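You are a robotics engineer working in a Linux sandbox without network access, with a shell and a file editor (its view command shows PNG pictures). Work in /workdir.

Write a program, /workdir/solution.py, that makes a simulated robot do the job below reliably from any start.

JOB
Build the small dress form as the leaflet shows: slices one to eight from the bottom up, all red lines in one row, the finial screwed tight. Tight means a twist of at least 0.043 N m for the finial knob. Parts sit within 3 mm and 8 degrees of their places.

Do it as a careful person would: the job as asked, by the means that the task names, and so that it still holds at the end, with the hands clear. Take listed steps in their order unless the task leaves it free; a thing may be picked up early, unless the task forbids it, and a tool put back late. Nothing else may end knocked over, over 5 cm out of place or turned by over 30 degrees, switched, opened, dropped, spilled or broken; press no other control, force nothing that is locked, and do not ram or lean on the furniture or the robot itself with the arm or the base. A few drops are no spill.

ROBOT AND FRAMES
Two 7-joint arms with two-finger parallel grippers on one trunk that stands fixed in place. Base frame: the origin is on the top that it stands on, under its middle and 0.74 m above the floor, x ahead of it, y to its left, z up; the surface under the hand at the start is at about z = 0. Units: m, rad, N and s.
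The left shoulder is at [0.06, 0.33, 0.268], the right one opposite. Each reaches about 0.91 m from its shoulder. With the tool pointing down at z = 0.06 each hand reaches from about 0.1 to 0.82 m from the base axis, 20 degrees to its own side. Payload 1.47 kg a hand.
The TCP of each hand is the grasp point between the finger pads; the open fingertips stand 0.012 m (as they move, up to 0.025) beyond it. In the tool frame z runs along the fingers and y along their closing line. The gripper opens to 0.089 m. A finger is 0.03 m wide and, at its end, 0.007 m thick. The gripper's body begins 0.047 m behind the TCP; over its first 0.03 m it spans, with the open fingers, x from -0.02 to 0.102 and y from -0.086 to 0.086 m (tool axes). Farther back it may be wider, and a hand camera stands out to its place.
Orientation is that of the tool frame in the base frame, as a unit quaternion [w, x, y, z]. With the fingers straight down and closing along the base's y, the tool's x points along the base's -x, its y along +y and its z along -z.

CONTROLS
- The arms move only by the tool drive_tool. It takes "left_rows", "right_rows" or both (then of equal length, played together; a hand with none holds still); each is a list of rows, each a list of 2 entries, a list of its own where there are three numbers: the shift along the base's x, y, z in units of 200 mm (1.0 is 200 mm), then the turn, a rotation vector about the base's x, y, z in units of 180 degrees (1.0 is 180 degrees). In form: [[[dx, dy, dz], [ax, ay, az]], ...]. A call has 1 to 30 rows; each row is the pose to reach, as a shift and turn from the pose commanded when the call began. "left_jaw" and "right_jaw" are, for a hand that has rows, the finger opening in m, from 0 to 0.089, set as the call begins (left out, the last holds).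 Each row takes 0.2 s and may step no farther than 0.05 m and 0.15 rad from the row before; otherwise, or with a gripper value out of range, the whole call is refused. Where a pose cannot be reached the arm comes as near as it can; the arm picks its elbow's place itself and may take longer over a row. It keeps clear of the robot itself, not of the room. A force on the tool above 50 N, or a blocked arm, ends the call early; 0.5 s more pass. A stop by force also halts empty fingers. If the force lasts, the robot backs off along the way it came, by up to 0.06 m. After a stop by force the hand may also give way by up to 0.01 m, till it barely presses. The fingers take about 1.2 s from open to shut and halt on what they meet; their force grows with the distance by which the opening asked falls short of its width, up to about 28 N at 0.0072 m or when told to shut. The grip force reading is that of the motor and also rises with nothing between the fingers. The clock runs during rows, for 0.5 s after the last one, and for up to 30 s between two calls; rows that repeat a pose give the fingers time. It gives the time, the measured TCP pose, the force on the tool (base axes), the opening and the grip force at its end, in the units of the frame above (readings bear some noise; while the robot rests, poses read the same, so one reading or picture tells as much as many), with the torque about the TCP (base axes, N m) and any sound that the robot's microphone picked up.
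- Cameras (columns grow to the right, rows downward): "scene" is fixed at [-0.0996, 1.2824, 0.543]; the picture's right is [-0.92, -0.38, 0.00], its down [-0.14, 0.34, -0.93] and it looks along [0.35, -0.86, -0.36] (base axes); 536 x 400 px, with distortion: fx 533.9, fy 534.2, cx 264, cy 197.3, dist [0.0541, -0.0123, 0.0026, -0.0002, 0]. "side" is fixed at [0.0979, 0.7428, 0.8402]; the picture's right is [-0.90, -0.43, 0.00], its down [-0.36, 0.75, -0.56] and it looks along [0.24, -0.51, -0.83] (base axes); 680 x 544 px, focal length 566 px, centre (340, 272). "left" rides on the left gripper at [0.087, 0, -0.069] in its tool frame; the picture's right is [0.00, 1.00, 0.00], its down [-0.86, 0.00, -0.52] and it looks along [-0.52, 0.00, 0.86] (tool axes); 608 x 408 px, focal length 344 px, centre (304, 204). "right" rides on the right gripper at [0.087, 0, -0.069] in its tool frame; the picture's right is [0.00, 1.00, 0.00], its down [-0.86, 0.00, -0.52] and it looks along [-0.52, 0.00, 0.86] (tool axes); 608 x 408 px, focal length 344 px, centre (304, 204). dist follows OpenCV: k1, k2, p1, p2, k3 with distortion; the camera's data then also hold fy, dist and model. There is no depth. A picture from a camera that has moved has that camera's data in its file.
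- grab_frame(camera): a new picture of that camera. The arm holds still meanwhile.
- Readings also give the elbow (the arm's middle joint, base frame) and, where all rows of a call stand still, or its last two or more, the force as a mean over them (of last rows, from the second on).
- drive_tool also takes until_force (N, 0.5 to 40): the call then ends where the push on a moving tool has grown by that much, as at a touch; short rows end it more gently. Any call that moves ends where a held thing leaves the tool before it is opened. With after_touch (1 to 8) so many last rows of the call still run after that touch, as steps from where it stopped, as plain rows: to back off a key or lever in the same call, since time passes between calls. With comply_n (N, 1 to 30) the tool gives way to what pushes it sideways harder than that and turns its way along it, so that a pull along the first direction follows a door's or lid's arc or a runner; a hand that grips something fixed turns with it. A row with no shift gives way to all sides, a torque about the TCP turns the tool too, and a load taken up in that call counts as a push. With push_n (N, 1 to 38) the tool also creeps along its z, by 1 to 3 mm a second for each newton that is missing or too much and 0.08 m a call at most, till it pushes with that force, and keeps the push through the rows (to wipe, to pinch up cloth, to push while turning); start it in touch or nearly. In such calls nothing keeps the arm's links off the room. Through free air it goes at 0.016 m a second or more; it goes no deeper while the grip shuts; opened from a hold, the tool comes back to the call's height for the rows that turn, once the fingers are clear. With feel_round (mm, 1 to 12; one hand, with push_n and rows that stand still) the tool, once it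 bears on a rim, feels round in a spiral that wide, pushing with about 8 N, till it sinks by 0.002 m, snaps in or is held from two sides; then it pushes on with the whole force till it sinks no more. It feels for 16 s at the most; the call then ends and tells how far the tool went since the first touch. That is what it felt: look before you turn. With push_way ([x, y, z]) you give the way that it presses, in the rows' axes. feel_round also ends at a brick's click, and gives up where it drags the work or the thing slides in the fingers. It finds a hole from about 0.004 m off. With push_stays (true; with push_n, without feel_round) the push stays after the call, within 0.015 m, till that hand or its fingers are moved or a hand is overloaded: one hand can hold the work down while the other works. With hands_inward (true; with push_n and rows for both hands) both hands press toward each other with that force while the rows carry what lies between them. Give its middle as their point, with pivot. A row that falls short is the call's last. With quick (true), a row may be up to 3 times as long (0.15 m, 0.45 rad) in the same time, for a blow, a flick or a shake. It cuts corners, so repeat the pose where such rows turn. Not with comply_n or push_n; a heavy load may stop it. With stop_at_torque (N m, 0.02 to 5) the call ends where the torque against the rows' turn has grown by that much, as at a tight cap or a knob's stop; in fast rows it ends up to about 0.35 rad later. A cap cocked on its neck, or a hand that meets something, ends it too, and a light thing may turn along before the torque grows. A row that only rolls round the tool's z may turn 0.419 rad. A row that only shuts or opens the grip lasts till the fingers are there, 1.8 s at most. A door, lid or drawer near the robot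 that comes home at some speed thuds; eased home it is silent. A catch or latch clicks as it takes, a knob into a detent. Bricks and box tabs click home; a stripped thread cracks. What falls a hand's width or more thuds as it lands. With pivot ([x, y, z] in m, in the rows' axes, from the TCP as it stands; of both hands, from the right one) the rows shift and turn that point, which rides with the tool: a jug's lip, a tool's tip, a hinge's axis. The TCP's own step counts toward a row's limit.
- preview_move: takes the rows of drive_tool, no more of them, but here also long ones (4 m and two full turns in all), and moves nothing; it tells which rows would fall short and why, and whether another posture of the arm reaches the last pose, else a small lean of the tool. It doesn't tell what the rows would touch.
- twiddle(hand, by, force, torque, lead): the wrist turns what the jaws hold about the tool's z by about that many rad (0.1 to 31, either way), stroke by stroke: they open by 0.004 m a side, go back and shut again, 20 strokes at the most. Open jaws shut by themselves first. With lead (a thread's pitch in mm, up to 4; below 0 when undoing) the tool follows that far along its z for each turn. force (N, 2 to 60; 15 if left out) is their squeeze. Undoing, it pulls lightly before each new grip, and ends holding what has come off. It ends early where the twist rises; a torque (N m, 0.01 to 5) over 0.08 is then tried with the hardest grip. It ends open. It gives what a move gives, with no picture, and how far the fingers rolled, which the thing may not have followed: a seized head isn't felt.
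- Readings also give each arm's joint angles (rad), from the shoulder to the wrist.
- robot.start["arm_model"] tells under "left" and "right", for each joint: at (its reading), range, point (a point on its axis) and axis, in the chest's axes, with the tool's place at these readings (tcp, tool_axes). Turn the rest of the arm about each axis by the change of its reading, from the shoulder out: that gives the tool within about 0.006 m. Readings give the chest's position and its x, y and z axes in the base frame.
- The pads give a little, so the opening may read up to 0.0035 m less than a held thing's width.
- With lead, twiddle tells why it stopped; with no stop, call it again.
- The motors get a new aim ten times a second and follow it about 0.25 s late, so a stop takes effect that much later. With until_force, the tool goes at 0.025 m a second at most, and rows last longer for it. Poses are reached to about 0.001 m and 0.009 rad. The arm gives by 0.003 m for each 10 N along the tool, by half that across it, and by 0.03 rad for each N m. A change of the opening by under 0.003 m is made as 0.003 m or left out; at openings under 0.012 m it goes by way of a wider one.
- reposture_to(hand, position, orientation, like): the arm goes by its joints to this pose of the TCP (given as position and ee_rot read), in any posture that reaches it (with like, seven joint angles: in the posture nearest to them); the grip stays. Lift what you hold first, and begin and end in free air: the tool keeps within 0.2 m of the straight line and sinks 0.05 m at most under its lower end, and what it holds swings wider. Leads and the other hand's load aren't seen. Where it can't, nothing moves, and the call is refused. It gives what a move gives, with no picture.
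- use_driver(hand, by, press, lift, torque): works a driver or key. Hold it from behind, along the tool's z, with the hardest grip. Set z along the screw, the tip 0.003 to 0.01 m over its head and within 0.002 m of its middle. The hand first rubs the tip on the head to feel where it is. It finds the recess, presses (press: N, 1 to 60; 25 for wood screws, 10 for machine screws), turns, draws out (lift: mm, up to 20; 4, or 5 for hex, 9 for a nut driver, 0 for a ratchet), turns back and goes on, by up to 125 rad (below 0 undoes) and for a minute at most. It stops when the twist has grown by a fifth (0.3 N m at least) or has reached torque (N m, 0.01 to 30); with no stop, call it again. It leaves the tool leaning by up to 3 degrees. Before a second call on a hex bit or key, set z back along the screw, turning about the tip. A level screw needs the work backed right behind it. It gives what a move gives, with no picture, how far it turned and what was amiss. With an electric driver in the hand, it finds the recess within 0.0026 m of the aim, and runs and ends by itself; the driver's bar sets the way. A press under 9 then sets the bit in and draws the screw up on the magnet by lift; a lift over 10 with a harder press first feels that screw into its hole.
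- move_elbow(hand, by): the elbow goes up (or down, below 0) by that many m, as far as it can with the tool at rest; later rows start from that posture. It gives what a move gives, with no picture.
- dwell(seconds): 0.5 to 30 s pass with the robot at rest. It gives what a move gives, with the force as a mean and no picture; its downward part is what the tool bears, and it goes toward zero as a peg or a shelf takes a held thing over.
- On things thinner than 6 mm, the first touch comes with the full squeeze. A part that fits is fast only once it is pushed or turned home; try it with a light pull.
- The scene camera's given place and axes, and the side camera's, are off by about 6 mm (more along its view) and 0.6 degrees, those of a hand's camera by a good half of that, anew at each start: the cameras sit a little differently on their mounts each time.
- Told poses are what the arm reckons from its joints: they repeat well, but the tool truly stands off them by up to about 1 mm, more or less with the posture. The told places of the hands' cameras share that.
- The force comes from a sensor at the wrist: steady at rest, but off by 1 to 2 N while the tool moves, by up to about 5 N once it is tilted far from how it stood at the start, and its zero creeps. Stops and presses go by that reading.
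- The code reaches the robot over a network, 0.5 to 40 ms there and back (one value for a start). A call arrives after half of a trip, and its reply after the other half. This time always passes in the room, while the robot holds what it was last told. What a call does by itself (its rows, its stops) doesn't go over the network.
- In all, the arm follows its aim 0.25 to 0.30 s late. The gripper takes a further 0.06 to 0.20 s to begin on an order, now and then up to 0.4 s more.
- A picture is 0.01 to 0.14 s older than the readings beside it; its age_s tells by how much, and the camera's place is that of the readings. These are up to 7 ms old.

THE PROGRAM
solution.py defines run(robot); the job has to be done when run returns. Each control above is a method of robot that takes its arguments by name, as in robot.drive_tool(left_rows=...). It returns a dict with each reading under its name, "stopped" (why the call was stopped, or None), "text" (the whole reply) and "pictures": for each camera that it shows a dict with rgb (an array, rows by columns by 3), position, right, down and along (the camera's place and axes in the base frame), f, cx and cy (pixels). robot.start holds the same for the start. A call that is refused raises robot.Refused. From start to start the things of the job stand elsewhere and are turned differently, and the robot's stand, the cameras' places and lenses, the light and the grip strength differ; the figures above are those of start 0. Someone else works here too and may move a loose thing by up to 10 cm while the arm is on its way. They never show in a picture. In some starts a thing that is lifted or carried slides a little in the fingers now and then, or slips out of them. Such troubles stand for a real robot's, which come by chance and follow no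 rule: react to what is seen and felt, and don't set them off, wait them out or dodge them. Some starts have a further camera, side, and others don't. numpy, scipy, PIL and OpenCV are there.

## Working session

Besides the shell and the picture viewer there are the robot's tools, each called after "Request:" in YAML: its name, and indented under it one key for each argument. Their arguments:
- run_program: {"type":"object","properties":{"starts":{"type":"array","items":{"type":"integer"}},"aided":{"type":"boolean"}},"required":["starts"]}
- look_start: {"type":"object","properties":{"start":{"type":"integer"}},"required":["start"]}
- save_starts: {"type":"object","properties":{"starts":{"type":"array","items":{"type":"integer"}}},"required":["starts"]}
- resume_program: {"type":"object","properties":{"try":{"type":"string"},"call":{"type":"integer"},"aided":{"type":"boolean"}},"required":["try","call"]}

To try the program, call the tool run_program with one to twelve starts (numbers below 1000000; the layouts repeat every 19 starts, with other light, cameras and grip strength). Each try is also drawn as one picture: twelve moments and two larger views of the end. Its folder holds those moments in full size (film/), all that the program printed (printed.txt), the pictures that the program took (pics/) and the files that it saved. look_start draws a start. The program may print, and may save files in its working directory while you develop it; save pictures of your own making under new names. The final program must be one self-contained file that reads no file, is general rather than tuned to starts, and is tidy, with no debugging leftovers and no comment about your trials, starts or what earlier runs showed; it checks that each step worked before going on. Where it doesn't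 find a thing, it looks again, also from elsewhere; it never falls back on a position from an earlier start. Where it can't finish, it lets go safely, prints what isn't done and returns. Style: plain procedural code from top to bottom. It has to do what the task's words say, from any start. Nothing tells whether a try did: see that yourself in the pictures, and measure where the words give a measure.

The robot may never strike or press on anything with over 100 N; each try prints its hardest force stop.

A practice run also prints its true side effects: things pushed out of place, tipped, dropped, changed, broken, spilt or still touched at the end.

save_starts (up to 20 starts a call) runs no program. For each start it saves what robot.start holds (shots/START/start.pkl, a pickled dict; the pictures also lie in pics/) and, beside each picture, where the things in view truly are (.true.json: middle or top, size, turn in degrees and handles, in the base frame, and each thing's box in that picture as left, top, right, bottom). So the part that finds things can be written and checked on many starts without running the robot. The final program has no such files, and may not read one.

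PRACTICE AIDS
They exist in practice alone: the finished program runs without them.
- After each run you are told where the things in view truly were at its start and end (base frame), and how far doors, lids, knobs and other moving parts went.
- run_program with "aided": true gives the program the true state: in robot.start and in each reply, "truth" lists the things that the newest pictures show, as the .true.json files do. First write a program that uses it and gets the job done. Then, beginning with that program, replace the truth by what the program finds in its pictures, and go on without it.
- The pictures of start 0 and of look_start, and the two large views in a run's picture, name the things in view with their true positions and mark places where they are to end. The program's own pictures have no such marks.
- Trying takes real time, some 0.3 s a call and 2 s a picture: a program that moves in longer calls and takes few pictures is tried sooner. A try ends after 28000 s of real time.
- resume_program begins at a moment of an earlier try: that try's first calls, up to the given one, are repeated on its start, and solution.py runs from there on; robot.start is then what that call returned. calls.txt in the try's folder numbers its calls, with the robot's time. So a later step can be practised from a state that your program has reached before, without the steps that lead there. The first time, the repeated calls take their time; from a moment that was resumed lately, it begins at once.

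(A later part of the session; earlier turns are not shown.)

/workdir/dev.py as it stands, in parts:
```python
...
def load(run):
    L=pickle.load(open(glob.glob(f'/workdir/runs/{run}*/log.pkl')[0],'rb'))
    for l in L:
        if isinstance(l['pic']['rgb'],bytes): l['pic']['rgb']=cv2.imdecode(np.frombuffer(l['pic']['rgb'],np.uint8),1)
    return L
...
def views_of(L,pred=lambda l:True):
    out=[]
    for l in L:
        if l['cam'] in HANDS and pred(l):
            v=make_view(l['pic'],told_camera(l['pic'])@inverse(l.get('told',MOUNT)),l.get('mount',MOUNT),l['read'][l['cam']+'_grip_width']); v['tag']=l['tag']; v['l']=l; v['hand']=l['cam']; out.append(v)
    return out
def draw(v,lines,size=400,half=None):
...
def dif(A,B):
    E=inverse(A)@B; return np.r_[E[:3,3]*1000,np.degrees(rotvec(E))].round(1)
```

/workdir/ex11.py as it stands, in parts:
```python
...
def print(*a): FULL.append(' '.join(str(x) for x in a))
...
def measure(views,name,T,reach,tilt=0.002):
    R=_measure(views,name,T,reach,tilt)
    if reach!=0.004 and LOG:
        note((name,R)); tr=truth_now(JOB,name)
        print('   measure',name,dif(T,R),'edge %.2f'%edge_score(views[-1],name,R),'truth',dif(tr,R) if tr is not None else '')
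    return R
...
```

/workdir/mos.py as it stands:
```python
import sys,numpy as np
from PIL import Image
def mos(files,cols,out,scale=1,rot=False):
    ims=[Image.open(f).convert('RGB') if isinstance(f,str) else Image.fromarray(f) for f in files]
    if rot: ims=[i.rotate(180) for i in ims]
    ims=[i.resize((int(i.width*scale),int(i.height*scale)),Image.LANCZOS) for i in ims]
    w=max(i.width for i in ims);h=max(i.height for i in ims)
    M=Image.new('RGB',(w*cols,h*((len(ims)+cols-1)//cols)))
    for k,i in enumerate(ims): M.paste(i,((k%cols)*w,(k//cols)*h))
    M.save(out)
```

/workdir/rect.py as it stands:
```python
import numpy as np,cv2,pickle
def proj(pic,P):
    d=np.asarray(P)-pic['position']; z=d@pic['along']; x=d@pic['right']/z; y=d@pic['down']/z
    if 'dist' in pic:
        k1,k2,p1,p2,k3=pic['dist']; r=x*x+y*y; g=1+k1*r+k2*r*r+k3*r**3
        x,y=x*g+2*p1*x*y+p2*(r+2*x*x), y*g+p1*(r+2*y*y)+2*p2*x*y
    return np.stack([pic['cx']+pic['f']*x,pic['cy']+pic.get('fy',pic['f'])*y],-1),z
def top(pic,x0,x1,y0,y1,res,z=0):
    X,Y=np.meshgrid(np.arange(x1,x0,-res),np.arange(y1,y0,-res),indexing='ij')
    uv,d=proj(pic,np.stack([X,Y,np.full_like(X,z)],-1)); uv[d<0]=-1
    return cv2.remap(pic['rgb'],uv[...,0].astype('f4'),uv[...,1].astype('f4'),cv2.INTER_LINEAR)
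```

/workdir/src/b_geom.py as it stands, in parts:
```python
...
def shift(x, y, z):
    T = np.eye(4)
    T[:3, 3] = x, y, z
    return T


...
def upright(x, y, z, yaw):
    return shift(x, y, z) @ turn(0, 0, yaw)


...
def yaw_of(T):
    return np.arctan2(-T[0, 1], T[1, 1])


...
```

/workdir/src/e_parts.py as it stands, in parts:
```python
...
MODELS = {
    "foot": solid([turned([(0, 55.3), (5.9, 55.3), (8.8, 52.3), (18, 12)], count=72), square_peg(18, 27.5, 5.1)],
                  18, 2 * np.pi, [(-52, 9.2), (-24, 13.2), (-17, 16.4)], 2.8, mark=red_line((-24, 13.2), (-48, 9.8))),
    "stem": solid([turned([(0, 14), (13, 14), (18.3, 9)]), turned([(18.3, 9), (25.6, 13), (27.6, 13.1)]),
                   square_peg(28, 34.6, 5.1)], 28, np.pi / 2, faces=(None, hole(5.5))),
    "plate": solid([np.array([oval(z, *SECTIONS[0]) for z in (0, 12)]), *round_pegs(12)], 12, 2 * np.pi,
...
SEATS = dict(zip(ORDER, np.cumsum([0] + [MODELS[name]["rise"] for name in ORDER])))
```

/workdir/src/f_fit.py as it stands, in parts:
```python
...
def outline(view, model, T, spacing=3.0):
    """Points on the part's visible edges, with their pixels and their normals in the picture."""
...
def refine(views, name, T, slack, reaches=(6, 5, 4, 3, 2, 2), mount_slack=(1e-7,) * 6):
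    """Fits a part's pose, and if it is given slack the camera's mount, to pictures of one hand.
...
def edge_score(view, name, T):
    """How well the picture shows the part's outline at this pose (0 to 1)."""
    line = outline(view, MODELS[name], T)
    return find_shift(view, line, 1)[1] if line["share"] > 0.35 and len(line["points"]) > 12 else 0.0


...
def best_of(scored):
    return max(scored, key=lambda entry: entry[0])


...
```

```bash
cd /workdir && sed -n '428,478p' runs/043_start142/full.txt | cut -c1-190; for s in 139 140 141 143 144 145 146 147 148 149 150; do echo "== $s"; awk '/steady .* -> True/{f=1} f&&/measure finial|twiddle/' runs/043_start$s/full.txt | cut -c1-120 | tr '\n' ';' | sed 's/measure finial//g; s/truth//g; s/twiddle fingers rolled//g; s/stopped: //g;s/  */ /g' | cut -c1-900; echo; done
```

```text
#439 t567 park right -> True
#439 t567 plan_steadying  -> (right,[0.006 -0.005 0.166 y180 t90],0.0547,.)
#441 t571 travel right -> True
#442 t571 measure_torso right -> [0.275 0.218 0.000 y-69 t0]
#444 t578 steady right -> True
#446 t582 travel left -> True
   measure finial [-0.8  0.2  2.5  0.  -0.  -0. ] edge 0.63 truth 
   ! 449 t605 twiddle fingers rolled: 6.283|strokes: 3
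   ! 451 t631 twiddle fingers rolled: 6.283|strokes: 3
   ! 452 t637 drive_tool left hand out of reach, approached as far as the arm can: row 23 (row 23: joint 2, 7 at its end (1 is at the shoulder); short by 0.001 m and 0.052 rad)
   ! 453 t673 twiddle fingers rolled: 6.283|strokes: 4
   ! 455 t698 twiddle fingers rolled: 6.283|strokes: 3
   ! 456 t703 drive_tool left hand out of reach, approached as far as the arm can: row 23 (row 23: joint 2, 7 at its end (1 is at the shoulder); short by 0.001 m and 0.052 rad)
   ! 457 t739 twiddle fingers rolled: 6.283|strokes: 4
   ! 459 t764 twiddle fingers rolled: 6.283|strokes: 3
   ! 460 t769 drive_tool left hand out of reach, approached as far as the arm can: row 24 (row 24: joint 2, 7 at its end (1 is at the shoulder); short by 0.003 m and 0.157 rad)
   ! 461 t791 twiddle fingers rolled: 0.471|strokes: 2|stopped: the twist at the wrist rose to the torque asked for
   measure finial [ 0.2 -4.3  2.3 -0.  -0.   0. ] edge 0.56 truth 
   measure slice 8 [-0.6  0.3 -0.2  0.  -0.  -0.1] edge 0.55 truth 
   measure finial [-0.1 -1.2  1.7 -0.  -0.  -0. ] edge 0.58 truth 
   measure slice 8 [-0.8  3.1  0.2  0.  -0.  -0. ] edge 0.57 truth 
   measure finial [-0.1 -0.9  2.4 -0.  -0.   0. ] edge 0.61 truth 
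   measure slice 8 [-0.9  4.1  0.1  0.  -0.   0.1] edge 0.57 truth 
#470 t798 screw_down left -> False
#472 t802 travel left -> True
#472 t802 park left -> True
#475 t808 travel right -> True
#475 t808 park right -> True
#478 t815 travel left -> True
#479 t815 find_form  -> True
#482 t822 travel left -> True
#482 t822 park left -> True
#482 t822 park right -> True
#482 t822 plan_steadying  -> (left,[-0.006 -0.005 0.166 y-0 t90],0.0547,.)
#484 t826 travel left -> True
#485 t826 measure_torso left -> [0.277 0.217 -0.001 y-70 t0]
#487 t833 steady left -> True
#490 t840 travel right -> True
   measure finial [-1.8 -2.3 -1.3  0.  -0.  -0. ] edge 0.70 truth 
   ! 493 t855 twiddle fingers rolled: 0.297|strokes: 2|stopped: the twist at the wrist rose to the torque asked for
   measure finial [-1.9 -1.8 -0.8 -0.  -0.   0. ] edge 0.71 truth 
   measure slice 8 [-0.7 -1.6 -0.6  0.  -0.   0.2] edge 0.53 truth 
   measure finial [-0.7 -0.8 -1.2 -0.  -0.   0. ] edge 0.70 truth 
   measure slice 8 [ 0.3 -0.7 -0.6 -0.   0.   0.3] edge 0.57 truth 
   measure finial [ 0.6 -0.4 -1.2 -0.  -0.  -0. ] edge 0.70 truth 
   measure slice 8 [ 1.5 -0.4 -1.  -0.   0.   0.5] edge 0.57 truth 
#502 t862 screw_down right -> True
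#504 t866 travel right -> True
#504 t866 park right -> True
#507 t869 measure_torso left -> [0.278 0.216 -0.000 y-70 t0]
#507 t869 tighten  -> True
== 139
 [ 1.5 -1.7 0.6 0. -0. -0. ] edge 0.63 ; ! 457 t627 twiddle head pan, tilt: [0.415, 1.049]|fingers rolled: 6.283|strokes: 3; ! 459 t668 twiddle head pan, tilt: [0.415, 1.049]|fingers rolled: 6.283|strokes: 4; ! 461 t691 twiddle head pan, tilt: [0.415, 1.049]|fingers rolled: 6.283|strokes: 3; ! 463 t731 twiddle head pan, tilt: [0.415, 1.049]|fingers rolled: 6.283|strokes: 4; ! 465 t754 twiddle head pan, tilt: [0.415, 1.049]|fingers rolled: 6.283|strokes: 3; ! 467 t794 twiddle head pan, tilt: [0.415, 1.049]|fingers rolled: 6.283|strokes: 4; ! 469 t811 twiddle head pan, tilt: [0.415, 1.049]|fingers rolled: 1.222|strokes: 3|the twist at the wrist ro; [ 1.2 -1.4 -1. 0. 0. -0. ] edge 0.66 ; [ 0.4 -0. -0.6 0. 0. -0. ] edge 0.65 ;

== 140
 [ 0.8 2.9 4. -0. -0. -0. ] edge 0.65 ; ! 397 t532 twiddle head pan, tilt: [0.04, 1.178]|fingers rolled: 6.283|strokes: 3; ! 399 t573 twiddle head pan, tilt: [0.04, 1.178]|fingers rolled: 6.283|strokes: 4; ! 401 t598 twiddle head pan, tilt: [0.04, 1.178]|fingers rolled: 6.283|strokes: 3; ! 403 t639 twiddle head pan, tilt: [0.04, 1.178]|fingers rolled: 6.283|strokes: 4; ! 405 t664 twiddle head pan, tilt: [0.04, 1.178]|fingers rolled: 6.283|strokes: 3; ! 407 t705 twiddle head pan, tilt: [0.04, 1.178]|fingers rolled: 6.283|strokes: 4; ! 409 t723 twiddle head pan, tilt: [0.04, 1.178]|fingers rolled: 0.297|strokes: 2|the twist at the wrist ros; [ 1.1 2.4 -0.3 -0. 0. 0. ] edge 0.72 ; [-0.3 -0.1 -0.4 -0. 0. -0. ] edge 0.69 ;

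== 141
 [ 0.2 -2.2 2.6 -0. -0. -0. ] edge 0.65 ; ! 345 t457 : 6.283|strokes: 3; ! 347 t498 : 6.283|strokes: 4; ! 349 t522 : 6.283|strokes: 3; ! 351 t563 : 6.283|strokes: 4; ! 353 t587 : 6.283|strokes: 3; ! 355 t628 : 6.283|strokes: 4; ! 357 t645 : 0.471|strokes: 2|the twist at the wrist rose to the torque asked for; [-0.8 -3.7 -1.2 0. -0. -0. ] edge 0.69 ; [-0.3 -1. -1.4 0. -0. -0. ] edge 0.69 ; [ 0. -0.3 -1.5 0. -0. -0. ] edge 0.69 ;

== 143
 [ 1.8 0.2 2.7 -0. 0. -0. ] edge 0.67 ; ! 438 t585 : 6.283|strokes: 3; ! 440 t610 : 6.283|strokes: 3; ! 442 t653 : 6.283|strokes: 4; ! 444 t678 : 6.283|strokes: 3; ! 446 t704 : 6.283|strokes: 3; ! 448 t729 : 6.283|strokes: 3; ! 450 t758 : 0.489|strokes: 2|the twist at the wrist rose to the torque asked for; [ 1.7 -1.6 -1.3 -0. 0. 0. ] edge 0.69 ; [ 0.8 -1. -1.3 -0. 0. 0. ] edge 0.68 ; [-0. -0.6 -1.6 -0. 0. -0. ] edge 0.66 ;

== 144
 [-0.2 2.4 2.5 0. 0. 0. ] edge 0.64 ; ! 453 t578 : 6.283|strokes: 3; ! 455 t619 : 6.283|strokes: 4; ! 457 t644 : 6.283|strokes: 3; ! 459 t668 : 6.283|strokes: 3; ! 461 t693 : 6.283|strokes: 3; ! 463 t734 : 6.283|strokes: 4; ! 465 t751 : 0.75|strokes: 2|the twist at the wrist rose to the torque asked for; [-0.1 -0.8 -1.2 0. -0. 0. ] edge 0.67 ;

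== 145
 [-0.8 0. 4.6 -0. 0. -0. ] edge 0.65 ; ! 370 t490 : 6.283|strokes: 3; ! 372 t533 : 6.283|strokes: 4; ! 374 t558 : 6.283|strokes: 3; ! 376 t601 : 6.283|strokes: 4; ! 378 t626 : 6.283|strokes: 3; ! 380 t669 : 6.283|strokes: 4; ! 382 t688 : 0.576|strokes: 2|the twist at the wrist rose to the torque asked for; [-1.4 -0.2 -0.7 0. 0. 0. ] edge 0.66 ; [-0.5 -0. -0.8 0. -0. 0. ] edge 0.63 ;

== 146
 [ 2.7 0.1 2.4 0. 0. -0. ] edge 0.61 ; ! 363 t503 : 6.283|strokes: 3; ! 365 t545 : 6.283|strokes: 4; ! 367 t569 : 6.283|strokes: 3; ! 369 t595 : 6.283|strokes: 3; ! 371 t620 : 6.283|strokes: 3; ! 373 t660 : 6.283|strokes: 4; ! 375 t679 : 1.204|strokes: 3|the twist at the wrist rose to the torque asked for; [ 2.8 0.1 0.5 -0. -0. 0. ] edge 0.61 ; [ 0.6 -0.1 0.6 -0. -0. 0. ] edge 0.64 ;

== 147
 [ 0.4 -1.3 2. -0. -0. -0. ] edge 0.70 ; ! 498 t686 : 6.283|strokes: 3; ! 500 t728 : 6.283|strokes: 4; ! 502 t753 : 6.283|strokes: 3; ! 504 t778 : 6.283|strokes: 3; ! 506 t820 : 6.283|strokes: 4; ! 508 t845 : 6.283|strokes: 3; ! 510 t864 : 0.297|strokes: 2|the twist at the wrist rose to the torque asked for; [ 2.2 -0.5 -0.3 0. 0. 0. ] edge 0.64 ; [ 1.3 -0.1 -0.2 -0. 0. 0. ] edge 0.64 ; [ 0.2 0.4 -0.6 -0. 0. 0. ] edge 0.63 ;

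== 148
 [ 0.9 1.3 3.4 0. -0. 0. ] edge 0.68 ; ! 404 t533 : 6.283|strokes: 3; ! 406 t558 : 6.283|strokes: 3; ! 408 t601 : 6.283|strokes: 4; ! 410 t626 : 6.283|strokes: 3; ! 412 t670 : 6.283|strokes: 4; ! 414 t694 : 6.283|strokes: 3; ! 416 t713 : 0.471|strokes: 2|the twist at the wrist rose to the torque asked for; [ 1.9 0.8 0.2 -0. 0. 0. ] edge 0.62 ; [ 0.7 -0.2 0.5 -0. 0. 0. ] edge 0.62 ;

== 149
 [-1.2 -1.9 4.8 0. 0. 0. ] edge 0.69 ; ! 427 t565 : 6.283|strokes: 3; ! 429 t607 : 6.283|strokes: 4; ! 431 t632 : 6.283|strokes: 3; ! 433 t673 : 6.283|strokes: 4; ! 435 t698 : 6.283|strokes: 3; ! 437 t740 : 6.283|strokes: 4; ! 439 t766 : 0.471|strokes: 2|the twist at the wrist rose to the torque asked for; [-0.5 -3.3 -1.1 0. 0. 0. ] edge 0.62 ; [ 0.3 -2.3 -0.4 0. 0. -0. ] edge 0.63 ; [-0.4 0.6 -1.8 0. 0. 0. ] edge 0.60 ;

== 150
 [ 0.8 -0.4 2.4 -0. 0. 0. ] edge 0.60 ; ! 436 t584 : 6.283|strokes: 3; ! 438 t626 : 6.283|strokes: 4; ! 440 t651 : 6.283|strokes: 3; ! 442 t694 : 6.283|strokes: 4; ! 444 t719 : 6.283|strokes: 3; ! 446 t745 : 6.283|strokes: 3; ! 448 t773 : 0.593|strokes: 2|the twist at the wrist rose to the torque asked for; [-0.3 -1. -0.7 0. -0. -0. ] edge 0.66 ;
```

```bash
cd /workdir && cat > t30.py <<'E'
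from dev import *
tr={139:((227,156),(226,156)),140:((214,10),(216,11)),141:((364,-36),(364,-36)),142:((276,216),(278,217)),143:((388,9),(390,8)),144:((331,102),(333,101)),145:((351,104),(351,102)),146:((351,14),(351,14)),147:((327,-12),(327,-13)),148:((345,114),(344,113)),149:((317,217),(318,218)),150:((334,169),(333,169))}
for s,(f,t) in tr.items():
    st=pickle.load(open(f'runs/043_start{s}/st_finial.pkl','rb')); s0=pickle.load(open(f'runs/043_start{s}/st_stem.pkl','rb'))
    L=load(f'043_start{s}')
    V=views_of(L[-4:])
    fin=[(v['hand'],(T[:3,3]*1000).round(1)) for v in V for n,T in v['l'].get('fits',[]) if n=='finial'][-1]
    tor=[]
    for v in views_of([l for l in L if 'measure_torso' in l['tag']]):
        T,_=refine([v], "torso", st["form"], [0.004, 0.004, 0.0005, 0.001, 0.001, 0.02], (20, 8, 6, 5, 4, 3, 2, 2)); tor.append((T[:2,3]*1000).round(1))
    print(s,'foot',f,'form',(s0['form'][:2,3]*1000).round(1),(st['form'][:2,3]*1000).round(1),'| true top',t,'meas',fin,'torso',*tor, 'grip dir',V[-1]['tool'][:2,2].round(1))
E
OMP_NUM_THREADS=1 python3 t30.py
```

```text
139 foot (227, 156) form [226.9 156. ] [226.9 156. ] | true top (226, 156) meas ('right', array([227.1, 156.3, 219.4])) torso [228.2 156.5] [225.9 156.3] grip dir [-0.7 -0.7]
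140 foot (214, 10) form [213.7  11.2] [213.7  11.2] | true top (216, 11) meas ('right', array([214. ,  11. , 219.6])) torso [214.4  11. ] [215.7  11. ] grip dir [-0.6 -0.8]
141 foot (364, -36) form [363.4 -35.3] [363.4 -35.3] | true top (364, -36) meas ('right', array([363.1, -35.3, 218.5])) torso [362.4 -35.6] [363.1 -37.2] grip dir [-0.3 -0.9]
142 foot (276, 216) form [275.5 216.5] [275.5 216.5] | true top (278, 217) meas ('right', array([277.5, 216.3, 218.8])) torso [275.3 218. ] [277.  217.4] [277.7 216. ] grip dir [ 0.3 -0.9]
143 foot (388, 9) form [387.6   8.6] [387.6   8.6] | true top (390, 8) meas ('left', array([387.3,   9.2, 218.4])) torso [387.4   9.5] [388.6  10.1] grip dir [-0.5  0.9]
144 foot (331, 102) form [330.8 102.3] [330.8 102.3] | true top (333, 101) meas ('right', array([330. , 102.5, 218.8])) torso [331.8 101. ] [333.2 100.7] grip dir [-0.2 -1. ]
145 foot (351, 104) form [350.3 103.8] [350.3 103.8] | true top (351, 102) meas ('left', array([350.8, 104. , 219.2])) torso [350.9 103.6] [350.7 103.2] grip dir [-0.3  0.9]
146 foot (351, 14) form [350.9  14.1] [350.9  14.1] | true top (351, 14) meas ('right', array([351.5,  13.8, 220.6])) torso [352.9  14. ] [351.8  15. ] grip dir [ 1.  -0.2]
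147 foot (327, -12) form [327.1 -12.3] [327.1 -12.3] | true top (327, -13) meas ('left', array([327.1, -11.9, 219.4])) torso [328.7 -11.9] [327.5 -11.7] grip dir [-0.4  0.9]
148 foot (345, 114) form [344.5 113.7] [344.5 113.7] | true top (344, 113) meas ('left', array([345.2, 113.5, 220.5])) torso [345.6 114.5] [344.7 114.5] grip dir [-0.2  1. ]
149 foot (317, 217) form [315.8 216.6] [315.8 216.6] | true top (318, 218) meas ('left', array([316.2, 217.2, 218.2])) torso [314.8 216.8] [317.4 218.8] grip dir [-0.4  0.9]
150 foot (334, 169) form [334.5 168.6] [334.5 168.6] | true top (333, 169) meas ('left', array([335.5, 168.6, 219.3])) torso [335.3 169.7] [333.2 169.4] grip dir [-0.3  1. ]
```

```bash
cd /workdir && cat > t31.py <<'E'
from dev import *
L=load('043_start142'); V=[v for v in views_of(L) if 440<v['l']['n']<510 and v['l'].get('fits')]
ims=[]
for v in V:
    f=v['l']['fits']; ims.append(draw(v,[outline(v,MODELS[n],T,5) for n,T in f],400,90).copy()); cv2.putText(ims[-1],str(v['l']['n']),(5,20),0,0.7,(255,0,0),2)
mos(ims,4,'v/a.png')
E
OMP_NUM_THREADS=1 python3 t31.py; grep -n "def measure" -A14 src/f_fit.py
```

```text
(no output)
```

View /workdir/v/a.png

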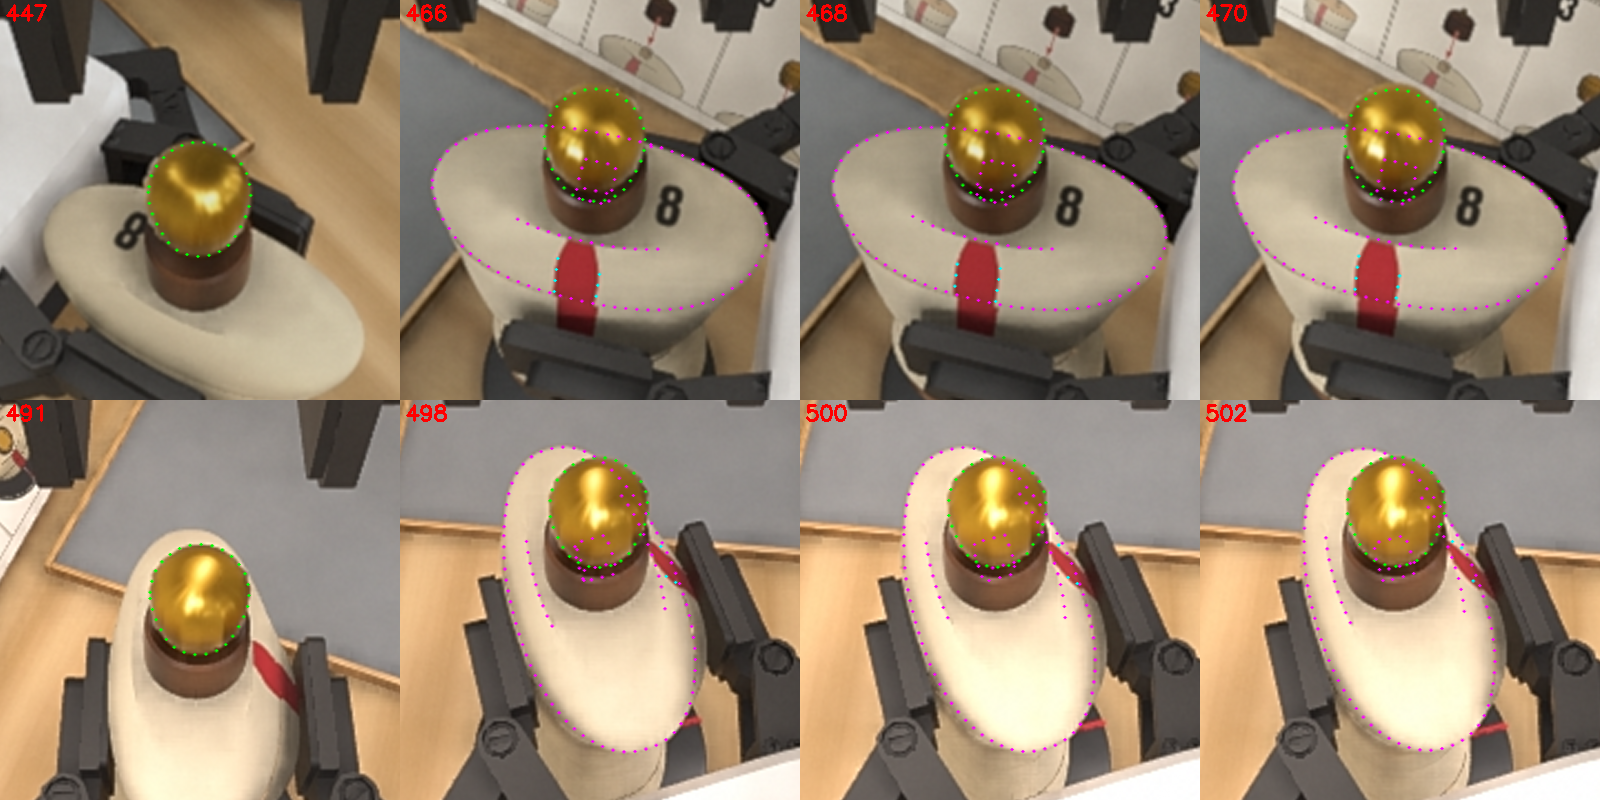

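```bash
cd /workdir && cat src/f_fit.py src/g_find.py
```

```text
# ---------------------------------------------------------------- fitting a part's outline to pictures

def told_camera(picture):
    T = shift(*picture["position"])
    T[:3, :3] = Rotation.from_matrix(np.column_stack([picture[k] for k in ("right", "down", "along")])).as_matrix()
    return T


def make_view(picture, tool, mount, jaw):
    return {"rgb": picture["rgb"].astype(np.float32), "f": picture["f"], "centre": (picture["cx"], picture["cy"]),
            "tool": tool, "mount": mount, "jaw": jaw, "covers": []}


def camera_of(view):
    return view["tool"] @ view["mount"]


def project(view, points, T=np.eye(4)):
    local = apply(inverse(camera_of(view)) @ T, points)
    return local[..., :2] / np.maximum(local[..., 2:], 0.005) * view["f"] + view["centre"]


def cast(view, pixel, z):
    """The point at height z that a pixel shows."""
    camera = camera_of(view)
    ray = camera[:3, :3] @ np.append((np.asarray(pixel) - view["centre"]) / view["f"], 1)
    return camera[:3, 3] + ray * (z - camera[2, 3]) / min(ray[2], -1e-6)


def pixels(image, places):
    flat = np.asarray(places, np.float32).reshape(-1, 2)
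    padded = np.resize(flat, (len(flat) // 1024 + 1, 1024, 2))
    values = cv2.remap(image, padded, None, cv2.INTER_LINEAR, borderMode=cv2.BORDER_REPLICATE)
    return values.reshape(-1, *image.shape[2:])[:len(flat)].reshape(*np.shape(places)[:-1], *image.shape[2:])


def hull_of(places):
    return cv2.convexHull(places.astype(np.float32), returnPoints=False)[:, 0]


def depth_inside(hull, places):
    """How deep pixels lie inside a convex polygon (negative outside)."""
    inward = unit((np.roll(hull, -1, 0) - hull)[:, ::-1] * [-1, 1])
    return (places @ inward.T - (hull * inward).sum(1)).min(1)


def finger_covers(view):
    """Polygons that the two fingers hide."""
    tip, half = fingertip(view["jaw"]), view["jaw"] / 2
    covers = []
    for side in (-1, 1):
        corners = [[x, side * (half + y), tip + z] for x in (-0.016, 0.016)
                   for y, z in ((0, 0), (0.007, 0), (0, -0.05), (0.016, -0.05))]
        places = project(view, corners, view["tool"])
        covers.append(places[hull_of(places)])
    return covers


def in_sight(view, places, margin=3.0):
    size = np.array(view["rgb"].shape[1::-1])
    seen = np.all((places > margin) & (places < size - 1 - margin), axis=1)
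    for cover in finger_covers(view) + view["covers"]:
        seen &= depth_inside(cover, places) < -margin
    return seen


def outline(view, model, T, spacing=3.0):
    """Points on the part's visible edges, with their pixels and their normals in the picture."""
    vertices = model["vertices"]
    places = project(view, vertices, T)
    eye = apply(inverse(T), camera_of(view)[:3, 3])
    ends, red, owners, hulls = [], [], [], []
    for number, piece in enumerate(model["pieces"]):
        hull = piece["index"][hull_of(places[piece["index"]])]
        sight = unit(eye - vertices[piece["edges"][:, 0]])
        facing = np.einsum("ek,efk->ef", sight, piece["normals"]).min(1) > 0.12
        ends += [np.column_stack([hull, np.roll(hull, -1)]), piece["edges"][facing]]
        red += [np.zeros(len(hull), bool), piece["red"][facing]]
        owners.append(np.full(len(hull) + facing.sum(), number))
        hulls.append(places[hull])
    ends, red, owners = np.vstack(ends), np.concatenate(red), np.concatenate(owners)
    along = places[ends[:, 1]] - places[ends[:, 0]]
    length = np.linalg.norm(along, axis=1)
    passed = np.cumsum(length)
    marks = np.arange(min(spacing, passed[-1]) / 2, passed[-1], max(spacing, passed[-1] / 600))
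    edge = np.searchsorted(passed, marks)
    part = (1 - (passed[edge] - marks) / length[edge])[:, None]
    points = vertices[ends[edge, 0]] * (1 - part) + vertices[ends[edge, 1]] * part
    places = project(view, points, T)
    seen = in_sight(view, places)
    share = seen.mean()
    owner, bases = owners[edge], np.array([piece["base"] for piece in model["pieces"]])
    for number, hull in enumerate(hulls):
        behind = (owner != number) & ((owner < number) == (eye[2] > bases[np.maximum(owner, number)]))
        seen[behind] &= depth_inside(hull, places[behind]) < -1.5
    edge = edge[seen]
    return {"points": points[seen], "places": places[seen], "normals": unit(along[edge, ::-1] * [1, -1]),
            "red": red[edge], "share": share}


def edge_profiles(view, line, reach):
    """The strength of colour steps along each normal, every half pixel within reach."""
    offsets = np.arange(-reach - 2, reach + 2.1, 0.5)
    across = line["normals"][:, ::-1] * [1, -1]
    places = (line["places"][:, None, None] + offsets[:, None, None] * line["normals"][:, None, None]
              + np.array([-1.2, 0, 1.2])[:, None] * across[:, None, None])
    colours = pixels(view["rgb"], places).mean(2)
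    taps = np.arange(-4, 5) * np.exp(-np.arange(-4, 5) ** 2 / 4.5)
    steps = np.lib.stride_tricks.sliding_window_view(colours, 9, axis=1) @ (2 * taps / (taps @ np.arange(-4, 5)))
    strength = np.where(line["red"][:, None], np.maximum(steps @ RED, 0), np.linalg.norm(steps, axis=2))
    level = colours.mean((1, 2))[:, None]
    return offsets[4:-4], strength * np.sqrt(150 / (level + 30))


def find_edges(view, line, reach):
    """For each outline point, how far along its normal the likeliest edge lies, and a weight."""
    offsets, strength = edge_profiles(view, line, reach)
    before, here, after = strength[:, :-2], strength[:, 1:-1], strength[:, 2:]
    merit = np.where((here >= before) & (here > after), here ** 0.7 * np.exp(-(offsets[1:-1] / reach) ** 2), 0)
    rows, best = np.arange(len(merit)), merit.argmax(1)
    before, here, after = before[rows, best], here[rows, best], after[rows, best]
    offset = offsets[1:-1][best] + 0.25 * (before - after) / np.minimum(before - 2 * here + after, -1e-6)
    weight = (merit[rows, best] > 0) * here ** 2 / (here ** 2 + 8.0 ** 2)
    return np.clip(offset, -reach, reach), weight / (1 + (3 * offset / reach) ** 2) ** 2


def edge_maps(view):
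    """For eight directions, how clearly each pixel shows an edge across that direction (0 to 1)."""
    if "maps" not in view:
        smooth = cv2.GaussianBlur(view["rgb"], (0, 0), 1.1)
        across, down = (cv2.Sobel(smooth, cv2.CV_32F, dx, 1 - dx, scale=1 / 8) for dx in (1, 0))
        xx, xy, yy = (cv2.transform(a * b, np.ones((1, 3)))
                      for a, b in ((across, across), (across, down), (down, down)))
        steps = np.array([np.sqrt(np.abs(c * c * xx + 2 * c * s * xy + s * s * yy)) for c, s in
                          np.float32([(np.cos(angle), np.sin(angle)) for angle in np.arange(8) * np.pi / 8])])
        view["maps"] = np.maximum(steps - np.roll(steps, 4, 0), 0) / (steps + 3)
    return view["maps"]


def outline_scores(view, line, moves):
    """How well the outline lies on edges when it is moved by each of these whole pixel steps."""
    maps = edge_maps(view)
    _, height, width = maps.shape
    direction = np.round(np.arctan2(*line["normals"].T[::-1]) * 8 / np.pi).astype(int) % 8
    columns, rows = np.round(line["places"]).astype(int).T
    columns, rows = np.clip(columns + moves[:, :1], 0, width - 1), np.clip(rows + moves[:, 1:], 0, height - 1)
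    return maps.ravel()[(direction * height + rows) * width + columns].mean(1)


def find_shift(view, line, reach):
    """The pixel step within reach that best lays the whole outline on edges, and its score."""
    steps = np.arange(-reach, reach + 1)
    moves = np.stack(np.meshgrid(steps, steps), 2).reshape(-1, 2)
    scores = outline_scores(view, line, moves)
    return moves[scores.argmax()], scores.max()


def twist(step):
    return shift(*step[:3]) @ turn(*step[3:])


def edge_terms(view, model, T, reach):
    """The outline's errors and weights, and its slopes for small motions of the part, the camera and the tool."""
    line = outline(view, model, T)
    if len(line["points"]) < 12:
        return np.zeros(0), np.zeros(0), np.zeros((0, 18))
    if reach > 9:
        move, score = find_shift(view, line, reach)
        error = line["normals"] @ move
        weight = np.full(len(error), 8 * (score > 0.25) / len(error))
    else:
        error, weight = find_edges(view, line, reach)
    seen_from = inverse(camera_of(view)) @ T
    points = apply(seen_from, line["points"])
    depth, normals = points[:, 2:], line["normals"]
    gradient = view["f"] / depth * np.hstack([normals, -(normals * points[:, :2]).sum(1, keepdims=True) / depth])
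    slopes = []
    for frame, sign in ((inverse(seen_from), 1), (np.eye(4), -1), (view["mount"], -1)):
        way = sign * gradient @ frame[:3, :3].T
        slopes += [way, np.cross(apply(frame, points), way)]
    return error, weight, np.hstack(slopes)


def refine(views, name, T, slack, reaches=(6, 5, 4, 3, 2, 2), mount_slack=(1e-7,) * 6):
    """Fits a part's pose, and if it is given slack the camera's mount, to pictures of one hand.

    A slack tells how far each of x, y, z and the three turns may be off. Returns the pose and the mount.
    """
    count = 12 + 6 * len(views)
    spread = np.concatenate([slack, mount_slack, np.tile([0.0004] * 3 + [0.0008] * 3, len(views))])
    state = np.zeros(count)
    for reach in reaches:
        normal, pull = np.diag(spread ** -2.0), -state / spread ** 2
        for k, view in enumerate(views):
            index = np.r_[:12, 12 + 6 * k:18 + 6 * k]
            if reach > 9:
                edge_maps(view)
            moved = {**view, "mount": view["mount"] @ twist(state[6:12]),
                     "tool": view["tool"] @ twist(state[index[12:]])}
            error, weight, slopes = edge_terms(moved, MODELS[name], T @ twist(state[:6]), reach)
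            normal[np.ix_(index, index)] += slopes.T @ (slopes * weight[:, None])
            pull[index] += slopes.T @ (weight * error)
        state += np.linalg.solve(normal, pull)
    return T @ twist(state[:6]), views[0]["mount"] @ twist(state[6:12])


def mark_shades(view, mark, poses):
    """For each pose of a part, the picture's pattern at the place of its mark, without its level and contrast."""
    local = (inverse(camera_of(view)) @ poses).astype(np.float32)
    x, y, z = (local[:, :3, :3] @ mark["points"].T.astype(np.float32) + local[:, :3, 3:]).swapaxes(0, 1)
    scale = view["f"] / np.maximum(z, 0.005)
    places = np.stack([x * scale + view["centre"][0], y * scale + view["centre"][1]], 2)
    shade = pixels(cv2.transform(view["rgb"], mark["colour"][None]), places)
    shade -= shade.mean(1, keepdims=True)
    return shade / np.sqrt((shade ** 2).sum(1, keepdims=True) + 9 * shade.shape[1])


def mark_score(view, mark, poses):
    """For each pose of a part, how well the picture shows its mark there (-1 to 1)."""
    return mark_shades(view, mark, poses) @ mark["ink"]


def edge_score(view, name, T):
    """How well the picture shows the part's outline at this pose (0 to 1)."""
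    line = outline(view, MODELS[name], T)
    return find_shift(view, line, 1)[1] if line["share"] > 0.35 and len(line["points"]) > 12 else 0.0


def middle_of(name, T):
    return apply(T, MODELS[name]["rise"] / 2 * UP)


def best_shift(view, name, T, reach):
    """The shift of T, within reach (m) and level if seen from above, at which the outline fits best: (score, pose)."""
    line, camera = outline(view, MODELS[name], T), camera_of(view)
    if len(line["points"]) <= 12:
        return -1.0, T
    sight = middle_of(name, T) - camera[:3, 3]
    move, score = find_shift(view, line, int(reach * view["f"] / np.linalg.norm(sight)) + 1)
    ray = sight + camera[:3, :2] @ move * (sight @ camera[:3, 2]) / view["f"]
    return score, shift(*(ray * sight[2] / ray[2] if unit(ray)[2] < -0.4 else ray) - sight) @ T


def best_of(scored):
    return max(scored, key=lambda entry: entry[0])


def search(view, name, T, reach, yaws=(0.0,)):
    """The pose, within reach of T and turned by one of the yaws, whose outline fits best."""
    return best_of(best_shift(view, name, T @ turn(0, 0, yaw), reach) for yaw in yaws)[1]


# ---------------------------------------------------------------- recognising parts

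def dark_spots(view, channel, size, z, sign=1):
    """Places at height z that look dark (with sign -1, light) in a colour channel over about this radius, by rank."""
    eye = camera_of(view)[:3, 3]
    scale = min(1.0, 4.5 * (eye[2] - z) / (size * view["f"]))
    weight = np.ones(view["rgb"].shape[:2], np.float32)
    for cover in finger_covers(view) + view["covers"]:
        cv2.fillConvexPoly(weight, np.round(cover).astype(np.int32), 0.0)
    weight = cv2.erode(weight, np.ones((7, 7)))
    shrunk = [cv2.resize(image, None, fx=scale, fy=scale, interpolation=cv2.INTER_AREA)
              for image in (sign * np.log(view["rgb"][..., channel] + 12) * weight, weight)]
    shade, weight = (cv2.GaussianBlur(image, (0, 0), 2.7) for image in shrunk)
    xx, xy, yy = (cv2.Sobel(shade / (weight + 1e-4), cv2.CV_32F, 2 - k, k, scale=0.25) for k in range(3))
    depth = (xx + yy - np.hypot(xx - yy, 2 * xy)) * (weight > 0.6)
    rows, columns = np.nonzero((depth == cv2.dilate(depth, np.ones((7, 7)))) & (depth > 0.002))
    found = (np.column_stack([columns, rows])[np.argsort(-depth[rows, columns])] + 0.5) / scale - 0.5
    places = np.array([cast(view, pixel, z) for pixel in found]).reshape(-1, 3)
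    length = np.linalg.norm(places - eye, axis=1)
    return places[(length < 0.55) & (eye[2] - z > 0.6 * length)]


def level_poses(places, yaws):
    poses = np.tile(np.eye(4), (len(places), len(yaws), 1, 1))
    poses[..., :3, :3] = Rotation.from_rotvec(np.outer(yaws, UP)).as_matrix()
    poses[..., :3, 3] = np.asarray(places)[:, None]
    return poses.reshape(-1, 4, 4)


def measure(views, name, T, reach, tilt=0.002):
    """Fits a part that stands within reach of T to the views."""
    keyed = MODELS[name]["period"] > 0
    T = search(views[-1], name, T, reach, np.radians([0, -5, 5, -10, 10]) if keyed else [0])
    return refine(views, name, T, [0.003, 0.003, 0.003, tilt, tilt, 0.1 if keyed else 1e-5])[0]


def slice_guesses(view, names, place):
    """Names and poses of the slices whose digit may be the dark patch at this place."""
    poses = level_poses(place + np.mgrid[-3:4, -3:4, :1].reshape(3, -1).T * 0.0013, np.arange(36) * np.pi / 18)
    grid = MODELS[SLICES[0]]["mark"]
    shades, guesses = mark_shades(view, grid, poses @ shift(*-grid["anchor"])), []
    for name in names:
        mark = MODELS[name]["mark"]
        scores = shades @ mark["ink"]
        first = scores.argmax()
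        second = np.argmax(scores * (poses[:, :3, 0] @ poses[first, :3, 0] < 0))
        guesses += [(scores[k], name, poses[k] @ shift(*-mark["anchor"])) for k in (first, second)]
    guesses.sort(key=lambda guess: -guess[0])
    return [(name, T) for score, name, T in guesses[:4] if score > max(0.7, guesses[0][0] - 0.15)]


def outline_guess(view, name, place):
    """The pose at which a dark part would best explain the dark patch at this place."""
    model = MODELS[name]
    T = shift(*place - model["rise"] / 2 * UP)
    T = search(view, name, T, 0.3 * model["radius"] + 0.004, np.arange(12 if name == "plate" else 1) * np.pi / 12)
    if name == "stem":
        return search(view, name, T, 0.001, np.arange(6) * np.pi / 12)
    if model["period"]:
        yaws = np.arange(120) * np.pi / 60
        tries = T @ level_poses(np.zeros((1, 3)), yaws if name == "foot" else yaws[np.abs(np.sin(yaws)) < 0.2])
        return tries[mark_score(view, model["mark"], tries).argmax()]
    return T


def is_material(name, shade):
    """Whether the logarithm of a colour suits the black foot, the brass finial or the brown wooden parts."""
    reddish, yellowish = shade[:2] - shade[1:]
    return reddish < 0.2 if name == "foot" else reddish > 0.08 and (yellowish > 0.62) == (name == "finial")


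def figure(view, name, T):
    """How cleanly a dark part's silhouette parts from its surroundings (0 to 1); 0 if the colour isn't the part's."""
    places = project(view, MODELS[name]["vertices"], T)
    low, high = places.min(0), places.max(0)
    grid = (low + high) / 2 + np.mgrid[-0.7:0.7:24j, -0.7:0.7:24j].reshape(2, -1).T * (high - low)
    grid = grid[in_sight(view, grid)]
    pieces = [places[piece["index"]] for piece in MODELS[name]["pieces"]]
    depth = np.max([depth_inside(piece[hull_of(piece)], grid) for piece in pieces], 0) / (high - low).mean()
    colours = np.log(pixels(view["rgb"], grid) + 8)
    inside, outside = colours[depth > 0.02], colours[(depth < -0.02) & (depth > -0.15)]
    if min(len(inside), len(outside)) < 20:
        return 0.0
    own, around = np.median(inside, 0), np.median(outside, 0)
    if not is_material(name, own) or own[2] > around[2] - 0.1:
        return 0.0
    way = (np.eye(3) - 0.8 / 3) @ (own - around)
    between = way @ (own + around) / 2
    return max(0.0, np.mean(inside @ way > between) - np.mean(outside @ way > between))


def likeness(view, name, T):
    """How clearly the view shows this loose part at this pose: 1 to 2, or 0 if it doesn't."""
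    signs = [mark_score(view, MODELS[name]["mark"], T[None])[0]] if MODELS[name]["mark"] else []
    if name not in SLICES and not (name == "plate" and signs[0] > 0.88):
        signs.insert(0, figure(view, name, T))
    edge = edge_score(view, name, T)
    if edge < 0.42 or signs[0] < 0.6 or signs[-1] < 0.45 or edge + np.mean(signs) < (1.25 if name == "stem" else 1.33):
        return 0.0
    return edge + np.mean(signs) - 0.1 * (name == "stem")


def recognise(view, names, floor, allowed):
    """Sightings (likeness, name, pose, view) of upright parts at about this floor height and at allowed places."""
    guesses = []
    for group, channel, size, z, most in ((SLICES, 0, 0.005, 0.018, 24), (["plate"], 2, 0.03, 0.006, 5),
                                          (["stem", "neck block", "finial"], 2, 0.013, 0.01, 8),
                                          (["foot"], 2, 0.05, 0.009, 3)):
        wanted = [name for name in group if name in names]
        places = dark_spots(view, channel, size, floor + z) if wanted else np.zeros((0, 3))
        for place in places[allowed(places)][:most]:
            guesses += (slice_guesses(view, wanted, place) if group is SLICES else
                        [(name, outline_guess(view, name, place)) for name in wanted])
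    sightings = []
    for name, T in guesses:
        if edge_score(view, name, search(view, name, T, 0.002, [0, -0.1, 0.1])) > 0.33:
            T = measure([view], name, T, 0.004)
            sightings.append((likeness(view, name, T), name, T, view))
    view.pop("maps", None)
    return [sighting for sighting in sightings if sighting[0] > 0]


def roughness(view, points):
    """How steeply the picture changes at each point: small on bare wood or felt, nan where it is hidden."""
    shade = cv2.GaussianBlur(np.log(view["rgb"] + 20), (0, 0), 1.3)
    slope = np.hypot(*(cv2.Sobel(shade, cv2.CV_32F, dx, 1 - dx, scale=1 / 8) for dx in (1, 0))).max(2)
    places = project(view, points)
    seen = in_sight(view, places.reshape(-1, 2)).reshape(places.shape[:-1])
    return np.where(seen, pixels(slope, places), np.nan)


def covered_by(view, name, T):
    """The view with what this part hides left out."""
    places = project(view, MODELS[name]["vertices"], T)
    return {**view, "covers": [places[hull_of(places)]]}
```

```bash
cd /workdir && cat > t32.py <<'E'
from dev import *
import glob
R={'loose':[], 'tight':[]}
for d in sorted(glob.glob('runs/04[13]_start*')):
    run=os.path.basename(d)
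    if not os.path.exists(d+'/st_finial.pkl'): continue
    st=pickle.load(open(d+'/st_finial.pkl','rb')); L=load(run)
    V=views_of([l for l in L if l['tag'].startswith('screw_down')])
    for i,v in enumerate(V):
        kind='loose' if i==0 else 'tight'
        seat=lambda n: st['form']@shift(0,0,SEATS[n])
        A=measure([v],'finial',shift(0,0,0.002)@seat('finial'),0.008)
        S=measure([v],'slice 8',seat('slice 8'),0.006)
        S2=refine([v],'slice 8',upright(*S[:2,3],SEATS['slice 8'],yaw_of(S)),[0.003,0.003,0.0005,0.002,0.002,0.1])[0]
        best=[]
        for dz in (0,0.003,0.006):
            B=refine([v],'finial',S2@shift(0,0,0.034+dz),[0.0007,0.0007,0.003,0.002,0.002,1e-5])[0]; best.append((edge_score(v,'finial',B),B))
        e,B=best_of(best)
        R[kind].append((run,*dif(seat('finial'),A)[:3],*dif(seat('slice 8'),S)[:3],*dif(seat('slice 8'),S2)[:3],*dif(seat('finial'),B)[:3],round(e,2),round(edge_score(v,'slice 8',S2),2)))
np.set_printoptions(suppress=True,linewidth=200,precision=2)
for k,r in R.items():
    a=np.array([x[1:] for x in r],float); print(k,len(a)); print(' zA',np.sort(a[:,2])); print(' zB',np.sort(a[:,11])); print(' zS',np.sort(a[:,5])); print(' A-S',(a[:,:2]-a[:,3:5]).std(0),'A-S2',(a[:,:2]-a[:,6:8]).std(0),'edges',a[:,12].min(),a[:,13].min())
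E
OMP_NUM_THREADS=1 python3 t32.py
```

```text
loose 23
 zA [2.6 3.5 4.  4.3 4.4 4.4 4.4 4.5 4.5 4.5 4.5 4.6 4.7 4.8 5.4 5.4 5.6 5.8 5.9 6.  6.6 6.8 6.8]
 zB [4.8 4.8 4.9 5.1 5.1 5.2 5.3 5.4 5.5 5.6 5.6 5.8 5.8 5.9 5.9 6.1 6.3 6.3 6.3 6.4 6.7 6.9 6.9]
 zS [-1.6 -1.5 -1.2 -0.9 -0.7 -0.6 -0.6 -0.4 -0.3 -0.3 -0.2 -0.1 -0.   0.   0.1  0.1  0.1  0.3  0.3  0.3  0.8  1.1  1.2]
 A-S [0.67 0.62] A-S2 [0.66 0.62] edges 0.5600000023841858 0.4300000071525574
tight 55
 zA [0.2 0.2 0.4 0.5 0.6 0.6 0.7 0.7 0.7 0.8 0.8 0.8 0.9 0.9 0.9 0.9 0.9 1.  1.  1.1 1.1 1.2 1.2 1.3 1.3 1.3 1.3 1.4 1.4 1.4 1.4 1.4 1.5 1.6 1.6 1.6 1.7 1.7 1.8 2.2 2.2 2.2 2.3 2.4 2.4 2.4 2.5 2.5 2.6
 2.7 2.7 2.8 3.7 4.3 4.4]
 zB [-1.4 -0.9 -0.9 -0.9 -0.5 -0.5 -0.4 -0.4 -0.3 -0.3 -0.3 -0.3 -0.2 -0.1 -0.1  0.   0.   0.2  0.2  0.3  0.3  0.3  0.3  0.4  0.4  0.4  0.5  0.5  0.5  0.5  0.6  0.7  0.7  0.7  0.8  0.8  0.8  0.8  0.9
  1.   1.1  1.1  1.1  1.1  1.3  1.3  1.5  1.5  1.5  1.6  1.8  2.2  2.5  2.6  2.6]
 zS [-1.6 -1.2 -1.1 -1.1 -0.9 -0.8 -0.8 -0.7 -0.7 -0.7 -0.7 -0.6 -0.6 -0.6 -0.6 -0.5 -0.5 -0.5 -0.4 -0.4 -0.4 -0.4 -0.3 -0.3 -0.3 -0.3 -0.2 -0.2 -0.2 -0.1 -0.1  0.1  0.1  0.1  0.1  0.1  0.2  0.2  0.2
  0.2  0.3  0.3  0.3  0.3  0.3  0.4  0.5  0.6  0.6  0.6  0.8  0.9  1.   1.2  1.5]
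 A-S [0.73 1.28] A-S2 [0.7  1.25] edges 0.550000011920929 0.47999998927116394
```

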